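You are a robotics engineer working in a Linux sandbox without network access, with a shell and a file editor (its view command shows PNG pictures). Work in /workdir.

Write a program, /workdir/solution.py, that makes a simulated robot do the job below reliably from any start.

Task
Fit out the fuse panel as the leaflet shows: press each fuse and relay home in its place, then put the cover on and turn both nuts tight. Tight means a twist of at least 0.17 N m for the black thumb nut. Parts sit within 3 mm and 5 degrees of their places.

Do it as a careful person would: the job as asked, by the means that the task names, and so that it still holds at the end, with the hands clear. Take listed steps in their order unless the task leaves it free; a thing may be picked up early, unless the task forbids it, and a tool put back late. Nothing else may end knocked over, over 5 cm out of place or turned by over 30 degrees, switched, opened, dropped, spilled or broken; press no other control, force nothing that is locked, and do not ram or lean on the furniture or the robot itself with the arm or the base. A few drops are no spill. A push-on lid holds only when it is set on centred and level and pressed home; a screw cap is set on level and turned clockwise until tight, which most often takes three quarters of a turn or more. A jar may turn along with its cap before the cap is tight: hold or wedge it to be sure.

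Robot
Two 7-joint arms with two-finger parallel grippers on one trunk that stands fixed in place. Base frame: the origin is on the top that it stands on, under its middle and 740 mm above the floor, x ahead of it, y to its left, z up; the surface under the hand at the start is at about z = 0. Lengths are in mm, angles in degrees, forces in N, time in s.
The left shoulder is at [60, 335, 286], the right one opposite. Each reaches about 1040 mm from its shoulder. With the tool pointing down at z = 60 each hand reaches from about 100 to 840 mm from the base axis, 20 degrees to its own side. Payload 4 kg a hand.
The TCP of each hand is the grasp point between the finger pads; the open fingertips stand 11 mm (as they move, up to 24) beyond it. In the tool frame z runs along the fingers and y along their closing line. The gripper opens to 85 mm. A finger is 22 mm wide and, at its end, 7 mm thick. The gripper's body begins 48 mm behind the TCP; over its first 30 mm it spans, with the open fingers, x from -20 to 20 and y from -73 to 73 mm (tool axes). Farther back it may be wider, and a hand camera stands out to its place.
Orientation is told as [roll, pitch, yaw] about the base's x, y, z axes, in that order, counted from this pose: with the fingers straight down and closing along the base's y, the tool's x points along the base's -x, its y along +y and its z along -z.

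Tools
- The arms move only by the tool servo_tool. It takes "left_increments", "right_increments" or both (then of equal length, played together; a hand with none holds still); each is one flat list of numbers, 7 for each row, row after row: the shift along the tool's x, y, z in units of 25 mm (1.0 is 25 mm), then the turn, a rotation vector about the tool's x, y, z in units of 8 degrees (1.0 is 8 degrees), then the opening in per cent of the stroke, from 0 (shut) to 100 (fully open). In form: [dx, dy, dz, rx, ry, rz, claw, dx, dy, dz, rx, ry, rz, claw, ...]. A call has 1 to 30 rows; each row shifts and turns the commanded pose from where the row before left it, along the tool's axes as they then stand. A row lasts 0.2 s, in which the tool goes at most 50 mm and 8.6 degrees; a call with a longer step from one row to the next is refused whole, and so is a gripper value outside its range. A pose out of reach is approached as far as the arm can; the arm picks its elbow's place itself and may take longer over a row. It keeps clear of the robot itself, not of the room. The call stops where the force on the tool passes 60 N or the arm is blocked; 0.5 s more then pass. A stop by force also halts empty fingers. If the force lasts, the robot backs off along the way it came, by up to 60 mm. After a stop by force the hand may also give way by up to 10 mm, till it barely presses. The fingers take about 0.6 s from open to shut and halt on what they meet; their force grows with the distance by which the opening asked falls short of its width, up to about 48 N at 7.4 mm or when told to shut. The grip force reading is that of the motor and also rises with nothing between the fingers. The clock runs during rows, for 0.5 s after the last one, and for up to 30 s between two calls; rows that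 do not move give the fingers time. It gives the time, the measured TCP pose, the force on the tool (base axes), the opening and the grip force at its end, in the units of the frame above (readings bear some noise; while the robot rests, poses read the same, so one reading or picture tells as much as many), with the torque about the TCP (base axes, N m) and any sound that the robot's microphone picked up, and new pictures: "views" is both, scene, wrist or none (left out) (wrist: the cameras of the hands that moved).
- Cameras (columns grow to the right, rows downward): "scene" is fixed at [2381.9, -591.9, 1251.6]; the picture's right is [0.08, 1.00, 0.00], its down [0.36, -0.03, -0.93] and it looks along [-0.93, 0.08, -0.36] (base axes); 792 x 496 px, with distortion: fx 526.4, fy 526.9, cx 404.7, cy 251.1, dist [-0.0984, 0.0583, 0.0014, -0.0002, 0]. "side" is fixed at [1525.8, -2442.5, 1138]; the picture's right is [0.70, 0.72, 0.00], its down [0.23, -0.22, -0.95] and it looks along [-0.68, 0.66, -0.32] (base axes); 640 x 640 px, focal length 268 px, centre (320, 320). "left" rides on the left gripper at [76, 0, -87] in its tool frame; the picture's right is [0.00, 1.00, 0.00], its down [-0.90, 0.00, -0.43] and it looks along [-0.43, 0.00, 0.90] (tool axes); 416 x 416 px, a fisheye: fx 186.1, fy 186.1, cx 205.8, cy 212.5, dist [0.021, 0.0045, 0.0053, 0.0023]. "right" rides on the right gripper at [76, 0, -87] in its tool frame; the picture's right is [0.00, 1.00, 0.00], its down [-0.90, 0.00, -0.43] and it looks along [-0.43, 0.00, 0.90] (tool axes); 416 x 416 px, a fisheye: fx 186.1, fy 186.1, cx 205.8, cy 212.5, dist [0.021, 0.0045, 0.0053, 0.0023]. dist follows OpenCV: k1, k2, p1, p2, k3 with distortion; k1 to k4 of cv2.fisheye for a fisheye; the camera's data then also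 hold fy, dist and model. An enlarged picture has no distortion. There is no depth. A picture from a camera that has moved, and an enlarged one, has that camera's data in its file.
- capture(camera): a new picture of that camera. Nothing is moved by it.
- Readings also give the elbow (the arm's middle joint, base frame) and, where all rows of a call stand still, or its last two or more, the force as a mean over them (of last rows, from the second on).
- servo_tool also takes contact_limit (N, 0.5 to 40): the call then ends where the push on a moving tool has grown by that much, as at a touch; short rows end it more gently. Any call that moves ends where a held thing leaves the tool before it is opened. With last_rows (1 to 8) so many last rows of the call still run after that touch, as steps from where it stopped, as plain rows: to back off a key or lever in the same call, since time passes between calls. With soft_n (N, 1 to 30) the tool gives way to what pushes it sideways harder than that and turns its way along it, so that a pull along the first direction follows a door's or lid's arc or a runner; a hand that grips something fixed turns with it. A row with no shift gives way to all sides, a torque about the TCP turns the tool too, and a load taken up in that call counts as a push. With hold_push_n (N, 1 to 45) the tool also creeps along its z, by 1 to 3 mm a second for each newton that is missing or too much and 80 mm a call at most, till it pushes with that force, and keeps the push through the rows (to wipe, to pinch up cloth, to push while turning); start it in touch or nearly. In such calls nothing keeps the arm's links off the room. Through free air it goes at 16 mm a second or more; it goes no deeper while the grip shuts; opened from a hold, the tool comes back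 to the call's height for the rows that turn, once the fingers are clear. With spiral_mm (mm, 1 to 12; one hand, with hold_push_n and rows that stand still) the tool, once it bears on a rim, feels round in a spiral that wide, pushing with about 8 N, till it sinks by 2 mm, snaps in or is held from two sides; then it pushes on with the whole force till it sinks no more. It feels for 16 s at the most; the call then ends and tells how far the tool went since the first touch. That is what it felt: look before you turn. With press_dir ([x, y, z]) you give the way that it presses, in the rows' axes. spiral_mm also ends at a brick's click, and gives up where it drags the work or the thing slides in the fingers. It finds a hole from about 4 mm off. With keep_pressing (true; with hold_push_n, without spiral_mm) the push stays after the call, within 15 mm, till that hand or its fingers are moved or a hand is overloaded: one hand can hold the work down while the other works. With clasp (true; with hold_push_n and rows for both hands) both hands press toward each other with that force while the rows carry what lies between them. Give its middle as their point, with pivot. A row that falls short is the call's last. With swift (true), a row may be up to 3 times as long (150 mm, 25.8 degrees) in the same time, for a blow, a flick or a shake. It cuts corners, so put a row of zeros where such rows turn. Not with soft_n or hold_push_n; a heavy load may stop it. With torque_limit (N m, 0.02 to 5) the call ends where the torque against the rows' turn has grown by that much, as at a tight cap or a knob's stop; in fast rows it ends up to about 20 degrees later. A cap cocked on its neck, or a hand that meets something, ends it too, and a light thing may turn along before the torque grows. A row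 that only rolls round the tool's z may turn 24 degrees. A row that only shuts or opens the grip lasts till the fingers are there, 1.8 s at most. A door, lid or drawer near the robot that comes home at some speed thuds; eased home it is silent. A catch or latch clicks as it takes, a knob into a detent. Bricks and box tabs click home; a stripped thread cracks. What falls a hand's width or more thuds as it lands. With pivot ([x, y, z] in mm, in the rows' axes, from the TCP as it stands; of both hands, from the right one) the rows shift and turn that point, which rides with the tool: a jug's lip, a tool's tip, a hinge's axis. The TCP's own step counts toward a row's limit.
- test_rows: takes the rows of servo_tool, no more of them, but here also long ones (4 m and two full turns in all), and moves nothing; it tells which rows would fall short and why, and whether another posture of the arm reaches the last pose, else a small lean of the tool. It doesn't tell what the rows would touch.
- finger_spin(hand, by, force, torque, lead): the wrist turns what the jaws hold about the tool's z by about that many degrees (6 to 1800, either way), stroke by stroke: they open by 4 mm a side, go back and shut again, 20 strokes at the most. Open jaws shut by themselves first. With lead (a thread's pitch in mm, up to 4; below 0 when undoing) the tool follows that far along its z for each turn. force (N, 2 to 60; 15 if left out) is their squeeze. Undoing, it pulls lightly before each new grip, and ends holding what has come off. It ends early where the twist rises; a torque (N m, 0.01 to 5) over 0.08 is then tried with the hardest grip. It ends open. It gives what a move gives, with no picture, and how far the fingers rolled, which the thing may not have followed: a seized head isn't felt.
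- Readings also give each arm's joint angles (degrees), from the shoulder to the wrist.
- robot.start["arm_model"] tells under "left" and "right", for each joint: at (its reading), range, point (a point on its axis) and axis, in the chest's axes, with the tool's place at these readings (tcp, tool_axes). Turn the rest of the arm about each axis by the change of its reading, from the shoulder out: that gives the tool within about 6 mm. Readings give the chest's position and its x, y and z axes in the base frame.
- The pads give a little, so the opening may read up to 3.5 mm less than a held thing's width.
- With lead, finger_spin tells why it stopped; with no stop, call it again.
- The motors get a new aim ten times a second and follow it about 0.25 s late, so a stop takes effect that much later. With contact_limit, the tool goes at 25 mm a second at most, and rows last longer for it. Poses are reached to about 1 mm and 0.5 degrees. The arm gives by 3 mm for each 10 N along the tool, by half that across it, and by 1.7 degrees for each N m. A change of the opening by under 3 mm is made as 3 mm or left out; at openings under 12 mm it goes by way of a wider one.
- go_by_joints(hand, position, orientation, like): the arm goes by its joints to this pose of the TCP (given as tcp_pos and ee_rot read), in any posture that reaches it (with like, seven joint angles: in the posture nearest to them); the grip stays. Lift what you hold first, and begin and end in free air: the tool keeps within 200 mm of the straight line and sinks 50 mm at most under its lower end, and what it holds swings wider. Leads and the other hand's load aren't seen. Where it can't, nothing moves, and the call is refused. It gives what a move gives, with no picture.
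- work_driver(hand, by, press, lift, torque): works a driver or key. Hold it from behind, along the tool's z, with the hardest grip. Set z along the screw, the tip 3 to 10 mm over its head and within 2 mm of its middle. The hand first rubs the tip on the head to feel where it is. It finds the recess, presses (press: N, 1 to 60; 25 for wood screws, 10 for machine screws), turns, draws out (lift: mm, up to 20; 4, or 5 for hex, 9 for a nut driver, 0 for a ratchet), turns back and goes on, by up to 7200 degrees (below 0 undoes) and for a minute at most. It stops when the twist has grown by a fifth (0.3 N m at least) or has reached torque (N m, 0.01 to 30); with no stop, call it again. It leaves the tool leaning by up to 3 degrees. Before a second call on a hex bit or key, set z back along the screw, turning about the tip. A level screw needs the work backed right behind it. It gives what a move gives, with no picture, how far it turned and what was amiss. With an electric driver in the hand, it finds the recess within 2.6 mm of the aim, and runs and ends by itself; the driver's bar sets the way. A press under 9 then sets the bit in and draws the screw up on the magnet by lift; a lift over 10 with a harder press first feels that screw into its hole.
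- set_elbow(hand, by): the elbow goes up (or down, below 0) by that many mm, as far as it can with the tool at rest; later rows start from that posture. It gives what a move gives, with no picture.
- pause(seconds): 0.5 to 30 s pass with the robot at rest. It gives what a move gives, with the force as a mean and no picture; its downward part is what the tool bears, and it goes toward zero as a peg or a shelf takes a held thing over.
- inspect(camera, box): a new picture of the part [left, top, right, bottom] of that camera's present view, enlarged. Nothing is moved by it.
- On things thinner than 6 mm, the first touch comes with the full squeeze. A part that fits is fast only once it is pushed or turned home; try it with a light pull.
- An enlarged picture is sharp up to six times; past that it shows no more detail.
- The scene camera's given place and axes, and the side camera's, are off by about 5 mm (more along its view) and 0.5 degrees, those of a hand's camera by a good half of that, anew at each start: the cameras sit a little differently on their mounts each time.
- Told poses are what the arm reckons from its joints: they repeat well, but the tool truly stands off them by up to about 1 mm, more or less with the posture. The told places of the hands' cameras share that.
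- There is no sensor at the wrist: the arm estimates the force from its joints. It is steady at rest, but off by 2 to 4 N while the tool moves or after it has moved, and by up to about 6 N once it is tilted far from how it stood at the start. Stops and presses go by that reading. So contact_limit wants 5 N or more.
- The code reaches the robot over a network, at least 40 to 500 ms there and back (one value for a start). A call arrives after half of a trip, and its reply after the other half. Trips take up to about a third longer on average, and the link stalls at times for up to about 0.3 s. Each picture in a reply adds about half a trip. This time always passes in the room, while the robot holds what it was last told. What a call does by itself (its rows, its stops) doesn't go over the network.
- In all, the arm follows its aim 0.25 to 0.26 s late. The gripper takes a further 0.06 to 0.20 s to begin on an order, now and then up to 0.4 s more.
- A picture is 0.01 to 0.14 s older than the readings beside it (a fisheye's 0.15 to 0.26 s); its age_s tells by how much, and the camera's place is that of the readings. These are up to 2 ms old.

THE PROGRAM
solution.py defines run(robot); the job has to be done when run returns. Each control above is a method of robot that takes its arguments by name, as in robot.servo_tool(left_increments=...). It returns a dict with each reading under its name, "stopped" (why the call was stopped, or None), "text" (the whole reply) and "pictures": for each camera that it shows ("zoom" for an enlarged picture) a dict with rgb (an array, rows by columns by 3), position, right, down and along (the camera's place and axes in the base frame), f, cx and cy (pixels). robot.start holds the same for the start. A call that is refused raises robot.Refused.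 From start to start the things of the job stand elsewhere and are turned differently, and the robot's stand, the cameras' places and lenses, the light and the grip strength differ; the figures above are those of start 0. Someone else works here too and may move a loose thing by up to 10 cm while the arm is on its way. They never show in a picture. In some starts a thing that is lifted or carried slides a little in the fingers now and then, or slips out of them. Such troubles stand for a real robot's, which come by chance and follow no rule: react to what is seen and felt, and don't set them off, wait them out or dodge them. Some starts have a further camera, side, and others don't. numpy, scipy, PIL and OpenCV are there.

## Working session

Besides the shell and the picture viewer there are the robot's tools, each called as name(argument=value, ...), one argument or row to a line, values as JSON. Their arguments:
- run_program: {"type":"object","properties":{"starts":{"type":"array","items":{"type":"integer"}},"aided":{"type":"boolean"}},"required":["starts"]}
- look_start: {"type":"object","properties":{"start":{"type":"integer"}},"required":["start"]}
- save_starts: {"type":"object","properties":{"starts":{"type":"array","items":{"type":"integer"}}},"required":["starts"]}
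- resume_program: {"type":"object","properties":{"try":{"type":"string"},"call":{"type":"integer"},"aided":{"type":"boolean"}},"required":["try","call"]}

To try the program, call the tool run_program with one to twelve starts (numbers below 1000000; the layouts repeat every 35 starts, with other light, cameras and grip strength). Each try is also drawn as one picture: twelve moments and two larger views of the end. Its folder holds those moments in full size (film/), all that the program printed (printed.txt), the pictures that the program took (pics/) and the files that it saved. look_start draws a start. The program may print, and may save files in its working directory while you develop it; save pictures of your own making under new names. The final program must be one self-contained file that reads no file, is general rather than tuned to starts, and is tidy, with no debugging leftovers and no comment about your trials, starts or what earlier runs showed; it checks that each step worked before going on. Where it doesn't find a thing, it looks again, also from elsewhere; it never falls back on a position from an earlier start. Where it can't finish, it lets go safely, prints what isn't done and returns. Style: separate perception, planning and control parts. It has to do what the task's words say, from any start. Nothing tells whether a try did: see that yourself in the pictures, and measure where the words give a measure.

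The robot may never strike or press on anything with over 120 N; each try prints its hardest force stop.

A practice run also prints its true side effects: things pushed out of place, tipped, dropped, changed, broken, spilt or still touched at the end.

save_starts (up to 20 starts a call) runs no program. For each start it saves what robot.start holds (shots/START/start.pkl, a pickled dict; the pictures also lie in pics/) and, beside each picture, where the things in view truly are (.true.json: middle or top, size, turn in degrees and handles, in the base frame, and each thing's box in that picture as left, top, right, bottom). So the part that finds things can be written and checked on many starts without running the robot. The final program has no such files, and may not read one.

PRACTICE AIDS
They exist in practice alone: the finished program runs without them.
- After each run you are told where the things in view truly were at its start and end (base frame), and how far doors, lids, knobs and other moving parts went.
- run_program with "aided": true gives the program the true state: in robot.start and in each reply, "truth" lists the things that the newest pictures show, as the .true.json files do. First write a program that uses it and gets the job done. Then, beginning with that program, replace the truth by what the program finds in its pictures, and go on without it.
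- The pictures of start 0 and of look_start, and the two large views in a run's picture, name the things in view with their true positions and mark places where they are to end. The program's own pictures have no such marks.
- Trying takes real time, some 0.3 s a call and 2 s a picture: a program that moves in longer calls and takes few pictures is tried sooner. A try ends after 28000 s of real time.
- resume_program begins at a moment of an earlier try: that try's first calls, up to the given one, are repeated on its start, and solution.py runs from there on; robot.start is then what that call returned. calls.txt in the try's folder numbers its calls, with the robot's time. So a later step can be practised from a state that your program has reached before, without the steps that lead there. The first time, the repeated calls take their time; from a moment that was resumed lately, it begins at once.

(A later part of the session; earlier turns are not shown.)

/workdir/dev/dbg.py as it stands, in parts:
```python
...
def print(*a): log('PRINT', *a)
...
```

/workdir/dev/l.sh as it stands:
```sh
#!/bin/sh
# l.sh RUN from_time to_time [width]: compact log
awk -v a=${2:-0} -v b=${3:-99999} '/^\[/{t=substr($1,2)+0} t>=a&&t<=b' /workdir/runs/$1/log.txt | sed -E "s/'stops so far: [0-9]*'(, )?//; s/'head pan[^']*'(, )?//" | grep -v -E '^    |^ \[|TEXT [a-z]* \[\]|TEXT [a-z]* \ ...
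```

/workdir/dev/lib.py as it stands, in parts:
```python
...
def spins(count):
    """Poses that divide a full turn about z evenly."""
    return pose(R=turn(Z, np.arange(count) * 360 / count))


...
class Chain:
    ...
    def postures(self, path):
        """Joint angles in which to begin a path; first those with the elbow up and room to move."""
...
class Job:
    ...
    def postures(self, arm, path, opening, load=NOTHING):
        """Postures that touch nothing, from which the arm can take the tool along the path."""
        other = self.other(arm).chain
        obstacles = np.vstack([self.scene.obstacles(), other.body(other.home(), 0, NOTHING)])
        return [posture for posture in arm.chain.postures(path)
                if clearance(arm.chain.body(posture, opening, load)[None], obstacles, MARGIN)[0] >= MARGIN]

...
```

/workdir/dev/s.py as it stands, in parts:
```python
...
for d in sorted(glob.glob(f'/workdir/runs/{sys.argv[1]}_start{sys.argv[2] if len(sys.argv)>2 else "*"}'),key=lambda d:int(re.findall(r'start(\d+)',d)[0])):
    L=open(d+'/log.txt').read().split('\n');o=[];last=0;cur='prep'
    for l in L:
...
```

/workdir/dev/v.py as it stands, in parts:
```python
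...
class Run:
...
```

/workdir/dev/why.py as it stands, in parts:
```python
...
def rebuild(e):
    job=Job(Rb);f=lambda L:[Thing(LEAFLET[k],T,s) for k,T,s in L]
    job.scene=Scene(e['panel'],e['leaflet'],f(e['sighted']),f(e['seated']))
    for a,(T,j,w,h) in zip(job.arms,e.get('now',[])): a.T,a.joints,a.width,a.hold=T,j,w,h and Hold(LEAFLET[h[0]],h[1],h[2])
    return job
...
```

View /workdir/tmp/a.png

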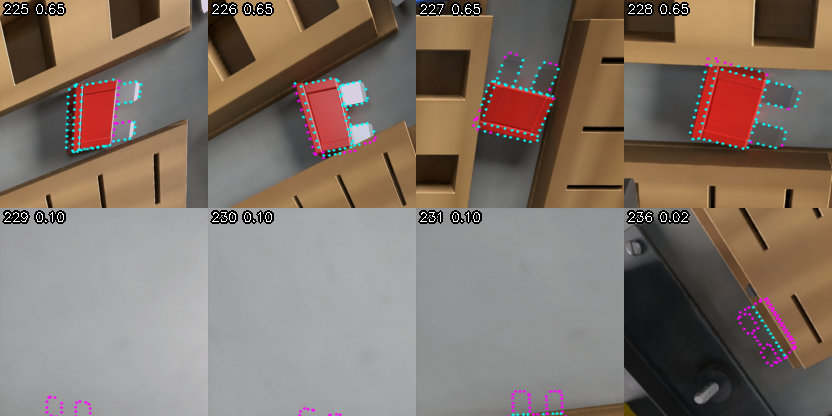

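```bash
cd /workdir; grep -E 'shut hold.*w(34.3|37.5|45.0|15) ' runs/0[23]*/log.txt | sed -E 's/runs\///; s/\/log.txt//; s/ +/ /g; s/-> None//; s/F \[[^]]*\]//' | cut -c1-170
```

```text
021_start0:[1214s c667] shut hold[-0.4 -6.4 20.2]z[0. 1. 0.]w34.3  L [396.8 99.7 24.1]  w 33.5
021_start14:[646s c372] shut hold[ 0.1 -6.4 20.2]z[0. 1. 0.]w34.3  R [ 384.3 -216. 23.6]  w 33.3
021_start14:[1124s c644] shut hold[-2.9 6.3 20.3]z[ 0. -1. -0.]w34.3  R [250.1 146. 24.8]  w 33.7
024_start1:[515s c236] shut hold[ 0.3 -6.4 20.2]z[-0. 1. 0.]w34.3 47.3  R [ 599. -183.5 26.7]  w 33.5
024_start10:[424s c200] shut hold[-0.5 6.4 20.5]z[-0. -1. 0.]w34.3 47.3  L [511.3 6. 27.5]  w 33.4
024_start10:[560s c266] shut hold[ 0.2 6.3 20.3]z[ 0. -1. 0.]w34.3 47.3  L [386.2 -16.4 27.7]  w 33.4
024_start18:[179s c121] shut hold[-0.3 -6.3 20.7]z[-0. 1. 0.]w34.3 47.3  L [571. 60.8 26.5]  w 33.5
024_start18:[304s c187] shut hold[ 0.5 6.3 20.6]z[-0. -1. 0.]w34.3 47.3  R [ 530. -135.8 26.1]  w 33.5
024_start18:[533s c305] shut hold[ 0.3 -6.3 19.9]z[-0. 1. 0.]w34.3 47.3  L [434.7 -32. 27.7]  w 33.5
024_start25:[710s c300] shut hold[-0.4 6.4 18.1]z[-0. -1. 0.]w34.3 40.3  L [126.9 -23.4 25.7]  w 33.6
024_start31:[205s c119] shut hold[-0. -6.4 19.4]z[ 0. 1. -0.]w34.3 53.9  R [ 578.1 -132.8 26.5]  w 33.5
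024_start4:[226s c121] shut hold[-0.4 -6.3 20.3]z[-0. 1. 0.]w34.3 47.3  L [272.9 -54.4 25.1]  w 33.4
026_start1:[1038s c492] shut hold[-0.6 6.4 20.6]z[-0. -1. 0.]w34.3 18.9 47.3  R [ 601.2 -188.6 26.9]  w 33.5
026_start1:[1310s c606] shut hold[-0.4 6.3 20.5]z[-0. -1. -0.]w34.3 18.9 47.3  L [203.9 -55.3 25.5]  w 33.5
026_start28:[734s c386] shut hold[-0.4 6.4 20.8]z[-0. -1. -0.]w34.3 18.9 47.3  L [631.6 19.8 24.8]  w 33.7
026_start28:[891s c462] shut hold[-0.2 6.4 20.4]z[-0. -1. 0.]w34.3 18.9 47.3  R [ 490.3 -273.7 24.5]  w 33.7
026_start28:[1103s c576] shut hold[-0.4 -6.3 20. ]z[-0. 1. 0.]w34.3 18.9 47.3  R [ 660. -254.2 24.5]  w 33.3
026_start3:[1146s c644] shut hold[ 0.2 6.3 19.7]z[-0. -1. -0.]w34.3 18.9 47.3  R [ 439.1 -109.5 26.7]  w 33.6
026_start3:[1266s c715] shut hold[ 0.2 -6.4 19.7]z[0. 1. 0.]w34.3 18.9 47.3  R [ 594.5 -236.6 24.7]  w 33.6
026_start3:[1311s c742] shut hold[ 0.2 6.4 13.7]z[-0. -1. -0.]w34.3 18.9 47.3  R [ 320.5 -271. 27.7]  w 33.6
026_start3:[1340s c764] shut hold[-0.3 6.4 13. ]z[ 0. -1. 0.]w34.3 18.9 47.3  R [ 280.2 -247.8 27.5]  w 33.6
026_start3:[1374s c786] shut hold[-0.2 -6.4 14. ]z[ 0. 1. -0.]w34.3 18.9 47.3  R [ 279.7 -247.8 28.3]  w 33.6
026_start3:[1420s c812] shut hold[-0.5 6.4 13.4]z[-0. -1. -0.]w34.3 18.9 47.3  R [ 279.4 -246.8 27.3]  w 33.6
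026_start3:[1449s c834] shut hold[ 0.2 6.4 13.4]z[-0. -1. -0.]w34.3 18.9 47.3  R [ 279. -248.4 28. ]  w 33.6
026_start3:[1491s c864] shut hold[-0.1 -6.4 13.6]z[ 0. 1. -0.]w34.3 18.9 47.3  R [ 279.3 -246.9 27.4]  w 33.6
026_start3:[1554s c889] shut hold[ 0. 6.3 13.6]z[-0. -1. -0.]w34.3 18.9 47.3  R [ 280. -248.3 27.9]  w 33.6
026_start3:[1589s c911] shut hold[ 0.3 -6.4 13.3]z[ 0. 1. -0.]w34.3 18.9 47.3  R [ 279.5 -247.7 28. ]  w 33.6
026_start3:[1633s c933] shut hold[-0.1 6.3 13.1]z[-0. -1. -0.]w34.3 18.9 47.3  R [ 279. -246.5 26.3]  w 33.6
026_start3:[1680s c959] shut hold[-0.4 6.4 13.2]z[ 0. -1. 0.]w34.3 18.9 47.3  R [ 279.4 -247.3 26.7]  w 33.6
026_start3:[1725s c989] shut hold[-0.2 -6.4 13.2]z[-0. 1. 0.]w34.3 18.9 47.3  R [ 279.1 -247.1 27.3]  w 33.6
026_start3:[1759s c1011] shut hold[-0.4 6.4 13.8]z[-0. -1. -0.]w34.3 18.9 47.3  R [ 279.4 -248.4 28.2]  w 33.6
026_start3:[1807s c1038] shut hold[-0.7 6.3 13.6]z[-0. -1. -0.]w34.3 18.9 47.3  R [ 278.7 -247.2 27.7]  w 33.6
026_start3:[1839s c1060] shut hold[ 0.1 -6.3 13.8]z[ 0. 1. -0.]w34.3 18.9 47.3  R [ 279.3 -247.9 28.7]  w 33.6
026_start3:[1883s c1082] shut hold[-0.2 6.4 14. ]z[-0. -1. -0.]w34.3 18.9 47.3  R [ 279.6 -246.8 27.8]  w 33.6
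026_start3:[1938s c1116] shut hold[-0.1 6.3 13.2]z[ 0. -1. 0.]w34.3 18.9 47.3  R [ 279.2 -246.9 26.7]  w 33.6
026_start3:[1967s c1138] shut hold[ 0.2 6.3 13.5]z[-0. -1. -0.]w34.3 18.9 47.3  R [ 279.4 -247.6 27.7]  w 33.6
026_start3:[2001s c1160] shut hold[ 0.6 -6.3 13.6]z[ 0. 1. -0.]w34.3 18.9 47.3  R [ 279.3 -247.5 27.9]  w 33.6
026_start3:[2054s c1186] shut hold[-0.1 6.3 13.1]z[-0. -1. -0.]w34.3 18.9 47.3  R [ 279.5 -247.2 27. ]  w 33.6
026_start3:[2083s c1208] shut hold[ 0.1 6.4 13.6]z[-0. -1. -0.]w34.3 18.9 47.3  R [ 279. -249. 28.3]  w 33.6
026_start3:[2119s c1238] shut hold[ 0.2 6.4 13.1]z[-0. -1. -0.]w34.3 18.9 47.3  R [ 279.4 -248. 27.4]  w 33.6
026_start3:[2171s c1264] shut hold[ 0.1 -6.3 13.6]z[ 0. 1. -0.]w34.3 18.9 47.3  R [ 280.2 -247.3 28.8]  w 33.6
026_start3:[2205s c1286] shut hold[-0.4 6.3 12.8]z[-0. -1. -0.]w34.3 18.9 47.3  R [ 279.5 -247.7 26.4]  w 33.6
026_start3:[2239s c1308] shut hold[ 0.4 -6.3 13.2]z[ 0. 1. -0.]w34.3 18.9 47.3  R [ 278.8 -246.4 27.3]  w 33.6
026_start3:[2282s c1333] shut hold[ 0.1 -6.4 13.7]z[ 0. 1. -0.]w34.3 18.9 47.3  R [ 280.1 -247.6 27.9]  w 33.6
026_start3:[2680s c1563] shut hold[-0.1 -6.3 13.3]z[ 0. 1. -0.]w34.3 18.9 47.3  R [ 279.4 -247.1 27.1]  w 33.6
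026_start3:[2714s c1585] shut hold[ 0. 6.4 13.5]z[-0. -1. -0.]w34.3 18.9 47.3  R [ 280.9 -248.3 27.2]  w 33.6
026_start3:[2756s c1611] shut hold[-0.5 6.3 13.1]z[-0. -1. -0.]w34.3 18.9 47.3  R [ 278.8 -247.1 26.9]  w 33.6
026_start3:[2785s c1633] shut hold[-0.4 6.3 13.2]z[ 0. -1. 0.]w34.3 18.9 47.3  R [ 278.7 -247.3 28. ]  w 33.6
026_start3:[2818s c1655] shut hold[-0. -6.3 13.8]z[ 0. 1. -0.]w34.3 18.9 47.3  R [ 279.5 -246.9 27.7]  w 33.6
026_start3:[2892s c1689] shut hold[-0. 6.3 13.5]z[-0. -1. -0.]w34.3 18.9 47.3  R [ 280.7 -249. 28.1]  w 33.6
026_start3:[2920s c1711] shut hold[ 0.1 6.4 13.6]z[-0. -1. -0.]w34.3 18.9 47.3  R [ 279.3 -247.6 28.4]  w 33.6
026_start3:[2948s c1733] shut hold[-0.6 6.3 13.6]z[-0. -1. -0.]w34.3 18.9 47.3  R [ 279.8 -247.7 28.4]  w 33.6
026_start3:[2999s c1759] shut hold[-0.1 -6.4 13.3]z[ 0. 1. -0.]w34.3 18.9 47.3  R [ 278.8 -246.5 27.4]  w 33.6
026_start3:[3043s c1781] shut hold[-0.5 6.4 13.6]z[-0. -1. -0.]w34.3 18.9 47.3  R [ 280.1 -247.5 27.2]  w 33.6
026_start3:[3086s c1811] shut hold[-0.2 -6.4 13. ]z[-0. 1. 0.]w34.3 18.9 47.3  R [ 278.9 -247.3 26.9]  w 33.6
026_start3:[3133s c1837] shut hold[ 0.5 -6.3 13.5]z[ 0. 1. -0.]w34.3 18.9 47.3  R [ 279. -247.8 27.5]  w 33.6
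026_start3:[3167s c1859] shut hold[-0.3 6.3 13.8]z[-0. -1. -0.]w34.3 18.9 47.3  R [ 280.3 -248.1 28.1]  w 33.6
026_start3:[3202s c1881] shut hold[ 0.3 -6.4 13.2]z[ 0. 1. -0.]w34.3 18.9 47.3  R [ 279. -246.9 27.6]  w 33.6
026_start3:[3246s c1906] shut hold[ 0.2 -6.3 13.3]z[ 0. 1. -0.]w34.3 18.9 47.3  R [ 279.4 -247.1 27.1]  w 33.6
026_start3:[3297s c1936] shut hold[-0.2 6.4 13.2]z[-0. -1. -0.]w34.3 18.9 47.3  R [ 280.7 -248.9 26.7]  w 33.6
026_start3:[3324s c1958] shut hold[ 0. 6.3 13.5]z[-0. -1. -0.]w34.3 18.9 47.3  R [ 280. -246.8 27. ]  w 33.6
026_start3:[3372s c1984] shut hold[-0.1 6.3 13.4]z[-0. -1. -0.]w34.3 18.9 47.3  R [ 279.7 -247.8 26.6]  w 33.6
026_start3:[3401s c2006] shut hold[-0.4 6.4 13.4]z[-0. -1. -0.]w34.3 18.9 47.3  R [ 278.8 -247.9 27.9]  w 33.6
026_start3:[3430s c2028] shut hold[-0.3 6.4 13.6]z[-0. -1. -0.]w34.3 18.9 47.3  R [ 279.6 -247.8 27.6]  w 33.6
026_start3:[3494s c2063] shut hold[ 0.6 -6.3 13.5]z[ 0. 1. -0.]w34.3 18.9 47.3  R [ 279.1 -246.4 28.1]  w 33.6
026_start3:[3535s c2085] shut hold[ 0.3 -6.4 13. ]z[-0. 1. 0.]w34.3 18.9 47.3  R [ 278.8 -246.7 27.2]  w 33.6
026_start3:[3578s c2107] shut hold[-0.4 6.4 13.7]z[-0. -1. -0.]w34.3 18.9 47.3  R [ 279.5 -248.3 27.6]  w 33.6
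026_start3:[3626s c2132] shut hold[-0.3 -6.4 13.3]z[ 0. 1. -0.]w34.3 18.9 47.3  R [ 277.8 -246.2 27.3]  w 33.6
026_start3:[3676s c2154] shut hold[ 0. -6.4 13.2]z[-0. 1. 0.]w34.3 18.9 47.3  R [ 280.2 -247.7 26.9]  w 33.6
026_start3:[3735s c2184] shut hold[ 0.1 -6.3 13.3]z[-0. 1. 0.]w34.3 18.9 47.3  R [ 280.4 -247.8 26.9]  w 33.6
026_start3:[3788s c2210] shut hold[-0.3 6.3 13.1]z[-0. -1. -0.]w34.3 18.9 47.3  R [ 279.9 -248.5 26.6]  w 33.6
026_start3:[3817s c2232] shut hold[-0.5 6.3 13.4]z[ 0. -1. 0.]w34.3 18.9 47.3  R [ 280.1 -247.2 27.6]  w 33.6
026_start3:[3850s c2254] shut hold[-0.3 -6.4 13.8]z[ 0. 1. -0.]w34.3 18.9 47.3  R [ 277.6 -246.2 27.6]  w 33.6
026_start3:[3897s c2280] shut hold[ 0.2 -6.4 13.5]z[ 0. 1. -0.]w34.3 18.9 47.3  R [ 280.3 -247.4 27.7]  w 33.6
026_start33:[808s c497] shut hold[ 0.2 -6.3 19.6]z[0. 1. 0.]w34.3 18.9 47.3  R [ 465. -150.5 31.4]  w 22.4
026_start5:[1351s c678] shut hold[ 0. 6.4 19.5]z[ 0. -1. -0.]w34.3 18.9 47.3  R [ 664.3 -175.2 24.5]  w 33.5
026_start8:[295s c166] shut hold[-0.5 -5.7 19. ]z[-0. 1. -0.]w37.5 20.6 43.5  L [475.2 1.2 37.3]  w 36.7
030_start11:[1174s c595] shut hold[ 0.5 -6.4 18.5]z[-0. 1. -0.]w34.3 18.9 47.3  L [415.3 -58.6 25.4]  w 33.6
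030_start15:[1295s c616] shut hold[-3.3 -6.4 21.4]z[-0. 1. -0.]w34.3 18.9 54.0  L [537. 13.3 26.6]  w 33.5
030_start15:[1428s c687] shut hold[ 3.2 6.3 18.2]z[ 0. -1. 0.]w34.3 18.9 47.3  R [ 517.5 -184.3 25.4]  w 33.5
030_start15:[1776s c863] shut hold[-0.2 -6.3 21.1]z[-0. 1. 0.]w34.3 18.9 47.3  L [263.1 -58.3 24.9]  w 33.5
030_start16:[1572s c909] shut hold[-0.8 6.4 20.1]z[-0. -1. -0.]w34.3 18.9 40.3  L [612.9 62.8 27. ]  w 33.5
030_start28:[824s c426] shut hold[ 0.2 -6.4 20.4]z[ 0. 1. -0.]w34.3 18.9 47.3  L [632.5 19. 28.1]  w 21.8
030_start3:[1239s c701] shut hold[-0.2 -6.4 19. ]z[ 0. 1. -0.]w34.3 18.9 47.3  R [ 439.4 -111.9 26.3]  w 33.6
030_start7:[973s c550] shut hold[ 2.8 6.3 21.3]z[ 0. -1. -0.]w34.3 18.9 47.3  L [338.4 22.9 26.1]  w 33.5
030_start7:[1402s c782] shut hold[-0. 6.3 19.5]z[-0. -1. 0.]w34.3 18.9 37.3  L [418.1 -47.4 29.5]  w 33.5
030_start7:[1710s c961] shut hold[-0.2 -6.4 20.2]z[-0. 1. 0.]w34.3 18.9 47.3  L [639.9 -20.6 28.7]  w 33.5
030_start8:[274s c173] shut hold[-0.1 5.7 19.1]z[ 0. -1. -0.]w37.5 20.6 43.5  L [475.5 0.7 37. ]  w 36.7
030_start9:[978s c548] shut hold[-0.4 6.4 20.6]z[ 0. -1. 0.]w34.3 18.9 47.3  L [ 165.8 -298.7 26.5]  w 33.4
030_start9:[1321s c724] shut hold[ 0.2 6.3 19.4]z[ 0. -1. -0.]w34.3 18.9 47.3  L [200.5 -53.9 25.8]  w 33.4
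031_start1:[1659s c830] shut hold[ 0.1 6.4 20.8]z[-0. -1. 0.]w34.3 18.9 47.3  R [ 598. -184.5 27.3]  w 33.5
031_start1:[2038s c1009] shut hold[-0. 6.3 19.4]z[-0. -1. -0.]w34.3 18.9 47.3  L [204.3 -54.8 24.7]  w 33.5
031_start10:[876s c498] shut hold[ 0. -6.4 21.5]z[0. 1. 0.]w34.3 18.9 47.3  L [511.6 5.8 27.7]  w 33.4
031_start10:[1618s c942] shut hold[-0.1 -6.3 20.1]z[ 0. 1. -0.]w34.3 18.9 53.7  L [334.1 -58.2 26. ]  w 27.7
031_start17:[1795s c990] shut hold[-0.4 6.3 20. ]z[ 0. -1. 0.]w34.3 18.9 40.3  L [240.4 -5.5 24.5]  w 33.7
031_start17:[2358s c1274] shut hold[-0.6 6.4 19.4]z[ 0. -1. -0.]w34.3 18.9 47.3  R [ 411. -132.8 26.3]  w 33.7
031_start18:[1019s c521] shut hold[ 0.1 -6.4 17.8]z[ 0. 1. -0.]w34.3 18.9 40.3  L [434.6 -32.4 26.1]  w 33.5
031_start18:[1531s c831] shut hold[-0.5 -6.4 20.3]z[-0. 1. 0.]w34.3 18.9 47.3  L [371.8 -7.3 24.5]  w 33.2
031_start18:[1868s c1010] shut hold[-0.6 6.3 20.5]z[ 0. -1. 0.]w34.3 18.9 40.3  L [571.4 61.5 26.6]  w 33.5
031_start18:[1932s c1052] shut hold[ 3.2 6.4 18. ]z[-0. -1. -0.]w34.3 18.9 47.3  R [ 530.7 -133.5 24.8]  w 33.5
031_start20:[1078s c545] shut hold[-0.6 6.4 20.1]z[-0. -1. 0.]w34.3 18.9 47.3  L [380. -7.5 24.3]  w 33.6
031_start20:[1228s c621] shut hold[-0. -6.3 20.7]z[0. 1. 0.]w34.3 18.9 57.7  L [242.6 -7.4 27.2]  w 41.7
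031_start21:[1941s c1063] shut hold[ 0.3 -6.4 20.2]z[0. 1. 0.]w34.3 18.9 47.3  L [630.2 56.7 26.5]  w 33.7
031_start23:[803s c398] shut hold[-2.5 -6.3 19.5]z[-0. 1. 0.]w34.3 18.9 53.7  L [350. -7.4 24.7]  w 33.5
031_start29:[1111s c656] shut hold[ 3.2 -6.4 20.2]z[-0. 1. -0.]w34.3 18.9 47.3  R [ 592.2 -136. 27.1]  w 33.6
031_start31:[685s c353] shut hold[-2.9 6.4 20.3]z[-0. -1. 0.]w34.3 18.9 57.3  L [458.8 17.7 31. ]  w 22.4
031_start31:[743s c391] shut hold[-2.8 6.3 21.1]z[ 0. -1. -0.]w34.3 18.9 47.3  L [448.5 -23.1 29.6]  w 33.5
031_start31:[1600s c867] shut hold[ 0.1 6.4 20. ]z[ 0. -1. -0.]w34.3 18.9 53.9  R [ 580.3 -133.8 29.5]  w 22.4
031_start32:[1901s c984] shut hold[ 3.5 6.3 20.4]z[-0. -1. 0.]w34.3 18.9 47.3  R [447.2 -50.7 27.8]  w 33.6
031_start4:[890s c433] shut hold[-2.9 6.4 20.6]z[-0. -1. 0.]w34.3 18.9 47.3  L [274.7 -55.3 25. ]  w 33.4
031_start4:[1557s c765] shut hold[-0.3 6.3 19.9]z[-0. -1. 0.]w34.3 18.9 37.3  L [423.6 -46. 28.6]  w 33.4
```

```bash
cd /workdir/dev; cat > ../tmp/t20.py <<'E'
from why import *
e=[e for e in Run('031_start18').events if e['tag']=='travel'][1]
job=rebuild(e);a=job.right
print(a.chain.low,a.chain.high)
P=np.array(e['goals'][0])
for Q in (P,P@spins(2)[1]):
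    print([len(a.chain.postures([T])) for T in Q],[a.chain.postures([T])[:1] for T in Q], len(a.chain.postures(Q)))
E
PYTHONPATH=. python ../tmp/t20.py; cd ..; dev/l.sh 031_start18 3022 3100 200 | grep -v -E 'fingers rolled: 56|settle' | tail -20
```

```text
[3022s c1569] ==== FIT thumb nut [694.2 -37.5 28.5] real 3532 [32. 38. -6. 92. 4. 51. -11.] [-7. 14. 2. 86. -1. 80 -22.]
[3042s c1582] locate v 327 0.84 [770 8.] <thumb nut [770.1 7.4 10.1] up[0 0 -1.] s=0.77>
[3042s c1582] PICK <thumb nut [770.1 7.4 10.1] up[0 0 -1.] s=0.77> [694.2 -37.5 28.5]
[3055s c1588] refine v 330 [0.17 -0.42 0 0 0 -0.01] 0.82
[3058s c1590] feel [2.1 1.4 -11.8] 8 -> False R [767.2 4.8 28.5] F [-4. 1.3 -0.6] w 41.2
[3059s c1591] shut hold[-0.2 0 18.8]z[0 0 1.]w23.5 12.9 40.2 -> None R [766.9 4.7 29.4] F [-4.7 1.1 0.6] w 25.2
[3061s c1592] feel [0 0 30.] 25 5 -> False R [767. 4.9 59.5] F [-1.6 2. -2.1] w 25.2
[3062s c1593] SET_DOWN R
[3069s c1595] feel [0 0 -68.] 6 -> True R [640.2 -180.7 31. ] F [-1.9 1.7 -0.7] w 25.2
[3089s c1607] locate v 331 1.00 [640 -181.] <thumb nut [638. -181.7 9.9] up[0 0 -1.] s=0.79>
[3089s c1607] PICK <thumb nut [638. -181.7 9.9] up[0 0 -1.] s=0.79> [694.2 -37.5 28.5]
[3096s c1611] refine v 334 [-0.23 0.01 0 0 0 0 ] 0.71
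[3099s c1613] feel [0 0 -16.8] 8 -> False R [637.5 -181.5 24.3] F [-3.6 0 -1.5] w 36.8
[3100s c1614] shut hold[0.1 0 14.4]z[0 0 1.]w23.5 12.9 36.5 -> None R [637.4 -181.5 25.1] F [-2.6 -0.6 -0.7] w 22.8Traceback (most recent call last):
  File "/workdir/dev/../tmp/t20.py", line 1, in <module>
    from why import *
  File "/workdir/dev/why.py", line 2, in <module>
    from v import *
  File "/workdir/dev/v.py", line 2, in <module>
    import sys,os,glob,pickle,cv2,numpy as np
ModuleNotFoundError: No module named 'cv2'
```

```bash
cd /workdir/dev; echo $PYTHONPATH; cat > /workdir/dev/py <<'E'
#!/bin/sh
OMP_NUM_THREADS=1 PYTHONPATH=/workdir/dev:$PYTHONPATH exec python "$@"
E
chmod +x py; ./py ../tmp/t20.py; cd ..; dev/l.sh 031_start18 3100 3200 200 | head -24
```

```text
[-175. -126. -175.    2. -175. -117. -175.] [175. 126. 175. 145. 175. 117. 175.]
[1, 1, 3] [[array([  35.9,   69.6,   51.8,   31.8,  -47.4,   89.5, -163.3])], [array([  35.6,   71.7,   43.7,   36.4,  -41.7,   81.1, -163. ])], [array([ 25.4,  68.9,   2.6,  35.2,  -2.5,  75.9, 128.3])]] 0
[3, 3, 3] [[array([25.4, 66.2,  3. , 30.2, -2.8, 83.7,  4.3])], [array([25.4, 68.9,  2.6, 35.2, -2.5, 75.9,  4.3])], [array([ 25.4,  68.9,   2.6,  35.2,  -2.6,  75.9, -51.7])]] 3
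[3100s c1614] shut hold[0.1 0 14.4]z[0 0 1.]w23.5 12.9 36.5 -> None R [637.4 -181.5 25.1] F [-2.6 -0.6 -0.7] w 22.8
[3102s c1615] feel [0 0 30.] 25 5 -> False R [638.1 -181.5 55.5] F [-0.9 1.9 -1.1] w 22.8
[3103s c1616] PUT_NUT R [694.2 -37.5 28.5]
[3111s c1620] refine v 335 [-0.84 0.1 0 0 0 0 ] 0.76
[3111s c1621] refine v 336 [0.37 0.2 0.7 0 0.17 0 ] 0.83
[3115s c1625] settle [693.8 -37.6 60.6]
[3117s c1626] feel [0 0 -19.] 6 -> True R [693.9 -37.6 49.5] F [-0.8 -0.6 1.8] w 22.5
[3118s c1627] TIGHTEN R thumb nut [693.4 -37.4 28.5]
[3119s c1628] settle [693.4 -37.4 56.9]
[3126s c1629] TEXT right ['fingers rolled: 56.0', 'strokes: 1']
[3128s c1630] settle [693.4 -37.4 56.8]
[3134s c1631] TEXT right ['fingers rolled: 56.0', 'strokes: 1']
[3136s c1632] settle [693.4 -37.4 56.6]
[3143s c1633] TEXT right ['fingers rolled: 56.0', 'strokes: 1']
[3145s c1634] settle [693.4 -37.4 56.5]
[3151s c1635] TEXT right ['fingers rolled: 56.0', 'strokes: 1']
[3153s c1636] settle [693.4 -37.4 56.3]
[3160s c1637] TEXT right ['fingers rolled: 56.0', 'strokes: 1']
[3162s c1638] settle [693.4 -37.4 56.2]
[3168s c1639] TEXT right ['fingers rolled: 56.0', 'strokes: 1']
[3170s c1640] settle [693.4 -37.4 56. ]
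[3176s c1641] TEXT right ['fingers rolled: 56.0', 'strokes: 1']
[3178s c1642] settle [693.4 -37.4 55.9]
[3179s c1644] refine v 337 [0.09 -0.15 0.6 0.02 0.08 0 ] 0.66
```

```bash
cd /workdir; grep -n 'shut to' runs/031_start21/log.txt | head; t=$(grep -m1 'shut to' runs/031_start21/log.txt | sed -E 's/\[([0-9]+)s.*/\1/'); dev/l.sh 031_start21 $((t-40)) $((t+330)) 170 | grep -v -E 'RECOVER|LOOK_ROUND|settle' | head -60
```

```text
229:[1033s c602] PRINT Setback: the right jaws shut to 0.0 mm on the green fuse.
266:[1206s c696] PRINT Setback: the right jaws shut to 0.0 mm on the green fuse.
281:[1290s c742] PRINT Setback: the right jaws shut to 0.0 mm on the green fuse.
290:[1330s c769] PRINT Setback: the right jaws shut to 0.0 mm on the green fuse.
311:[1490s c842] PRINT Setback: the right jaws shut to 0.0 mm on the green fuse.
326:[1585s c888] PRINT Setback: the right jaws shut to 0.0 mm on the green fuse.
353:[1782s c983] PRINT Setback: the right jaws shut to 0.0 mm on the green fuse.
506:[2423s c1341] PRINT Setback: the right jaws shut to 0.0 mm on the green fuse.
521:[2499s c1387] PRINT Setback: the right jaws shut to 0.0 mm on the green fuse.
542:[2649s c1463] PRINT Setback: the right jaws shut to 0.0 mm on the green fuse.
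[996s c577] feel [0 0 -24.7] 10 -> True R [566.3 -40.6 63.3] F [1.4 0.3 -1.7] w 8.9
[1001s c582] TEXT right ['heard: snap'] [1.3 1.3 22.2]
[1002s c583] press 36 -> True R [565.8 -41.5 53. ] F [-0.9 1. 0.8] w 8.9
[1004s c585] ==== FIT green fuse [650.6 -40.3 34.8] real 1238 [31. 46. 3. 74. -4. 59. -116.] [-6. 14. 2. 86. 0 80 -54.]
[1020s c595] locate v 131 0.66 [788. -142.] <green fuse [787.5 -142.1 4.5] up[0 1. -0.01] s=0.64>
[1020s c595] PICK <green fuse [787.5 -142.1 4.5] up[0 1. -0.01] s=0.64> [650.6 -40.3 34.8]
[1029s c599] refine v 134 [0.36 -0.45 0 0 0 -0.09] 0.60
[1031s c601] feel [1.2 0.1 -5.6] 8 -> False R [783.1 -142.8 28.5] F [-0.7 -1.2 1.7] w 45.1
[1033s c602] PRINT Setback: the right jaws shut to 0.0 mm on the green fuse.
[1038s c604] feel [-12.8 -0.6 58.6] 30 5 -> False R [770.6 -144. 87.6] F [0 -1.3 -0.5] w 5.9
[1075s c620] locate v 139 0.55 [222. -242.] <green fuse [225.7 -252.1 2.4] up[0 1. 0.01] s=0.59>
[1075s c620] PICK <green fuse [225.7 -252.1 2.4] up[0 1. 0.01] s=0.59> [650.6 -40.3 34.8]
[1088s c626] refine v 142 [-0.33 1.64 0 0 0 0.03] 0.65
[1090s c628] feel [0 0 -7.9] 8 -> False L [225.4 -250.6 24.2] F [1.2 0.3 1.2] w 41.4
[1091s c629] shut hold[-0.1 0 21.8]z[-1. 0 -0.01]w29.2 16.1 42.2 -> None L [225.5 -250.4 24.8] F [1.6 0.7 1.4] w 29.2
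[1093s c630] feel [0 0 30.] 25 5 -> False L [225.5 -250.7 55.7] F [1.5 0.2 -1.5] w 29.2
[1094s c631] HAND_OVER L [650.6 -40.3 34.8]
[1102s c634] refine v 143 [0.19 0 -0.57 -0.06 2.15 0.07] 0.69
[1102s c634] refine v 143 [1.01 0.01 -1.59 0.03 2.86 0.03] 0.71
[1119s c637] feel [0 17.7 -19. ] 9 -> False R [419.8 -182.7 104.6] F [-0.9 -1.8 0.9] w 24.4
[1120s c638] shut hold[-0.1 0 19.6]z[0 0 1.]w8.9 5.4 10.4 -> None R [419.9 -182.7 104.7] F [-1.3 -1. 1.3] w 8.9
[1124s c642] refine v 144 [0.17 -0.06 -0.65 -0.01 0.21 0 ] 0.47
[1131s c645] PLUG_IN R [650.6 -40.3 34.8]
[1137s c649] refine v 145 [-0.27 0.51 0 0 0 0 ] 0.79
[1137s c650] refine v 146 [-1.21 -0.39 -0.05 -0.07 -0.04 -0.03] 0.62
[1142s c653] feel [0 0 -24.7] 10 -> True R [650.4 -40.9 61.8] F [-0.1 -0.6 2.1] w 8.9
[1152s c663] press 36 -> False R [649.1 -41.2 56.6] F [2.3 0 0.5] w 8.9
[1154s c665] PRESS_HOME R hold[-1.1 -0.4 18.9]z[0 0 1.]w8.9 [650.3 -39.8 34.8]
[1161s c671] feel [0 0 -24.7] 8 -> True R [651.1 -39.9 74.1] F [1. -0.6 2.8] w 0.0
[1167s c677] TEXT right ['heard: snap'] [-0.7 0.2 35.8]
[1168s c678] press 50 -> True R [649.7 -40.6 69.8] F [-0.1 -1.1 3.1] w 0.0
[1169s c679] ==== FIT green fuse [510.5 -86. 34.8] real 1418 [28. 55. 5. 52. -4. 72. -114.] [-7. 14. 1. 86. 0 80 120.]
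[1193s c689] locate v 147 0.66 [805. -141.] <green fuse [804.2 -140.1 4.6] up[0 1. -0.] s=0.54>
[1193s c689] PICK <green fuse [804.2 -140.1 4.6] up[0 1. -0.] s=0.54> [510.5 -86. 34.8]
[1202s c693] refine v 150 [-0.2 -0.09 0 0 0 0 ] 0.59
[1204s c695] feel [1.3 0.1 -6.3] 8 -> False R [800.3 -140.2 28.2] F [0 -1.3 1.7] w 45.1
[1206s c696] PRINT Setback: the right jaws shut to 0.0 mm on the green fuse.
[1210s c698] feel [-12.7 -0.6 58.6] 30 5 -> False R [788.1 -140.6 87.3] F [0.2 -1.1 0 ] w 5.9
[1231s c715] locate v 155 0.68 [822. -139.] <green fuse [821.7 -138.9 4.2] up[0 1. -0.01] s=0.57>
[1231s c715] PICK <green fuse [821.7 -138.9 4.2] up[0 1. -0.01] s=0.57> [510.5 -86. 34.8]
[1231s c715] DRAG <green fuse [821.7 -138.9 4.2] up[0 1. -0.01] s=0.57>
[1249s c720] feel [0 0 -16.] 6 -> True R [826.5 -139. 35.6] F [-0.5 -1.1 1.8] w 0.0
[1278s c735] locate v 158 1.00 [802. -139.] <green fuse [802.2 -139.6 4.3] up[0 1. -0.] s=0.52>
[1278s c735] PICK <green fuse [802.2 -139.6 4.3] up[0 1. -0.] s=0.52> [510.5 -86. 34.8]
[1287s c739] refine v 161 [-0.16 0.42 0 0 0 0.03] 0.59
[1289s c741] feel [1.2 0 -5.6] 8 -> False R [797.1 -139.1 28.8] F [0 -0.5 2. ] w 44.8
[1290s c742] PRINT Setback: the right jaws shut to 0.0 mm on the green fuse.
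[1294s c744] feel [-12.9 -0.4 58.6] 30 5 -> False R [784.1 -139.6 87.4] F [-0.2 -1.1 -0.9] w 5.9
[1318s c762] locate v 166 0.68 [819. -139.] <green fuse [818.8 -139.2 4.5] up[0 1. 0.] s=0.67>
[1318s c762] PICK <green fuse [818.8 -139.2 4.5] up[0 1. 0.] s=0.67> [510.5 -86. 34.8]
[1327s c766] refine v 169 [0.17 0.08 0 0 0 -0.05] 0.63
[1329s c768] feel [1.2 0 -5.6] 8 -> False R [813.8 -139.6 28.3] F [-0.7 -1.4 1.5] w 45.1
[1330s c769] PRINT Setback: the right jaws shut to 0.0 mm on the green fuse.
[1335s c771] feel [-13.1 -0.5 58.6] 30 5 -> False R [801. -139.6 86.5] F [0.1 -0.9 -0.5] w 5.9
```

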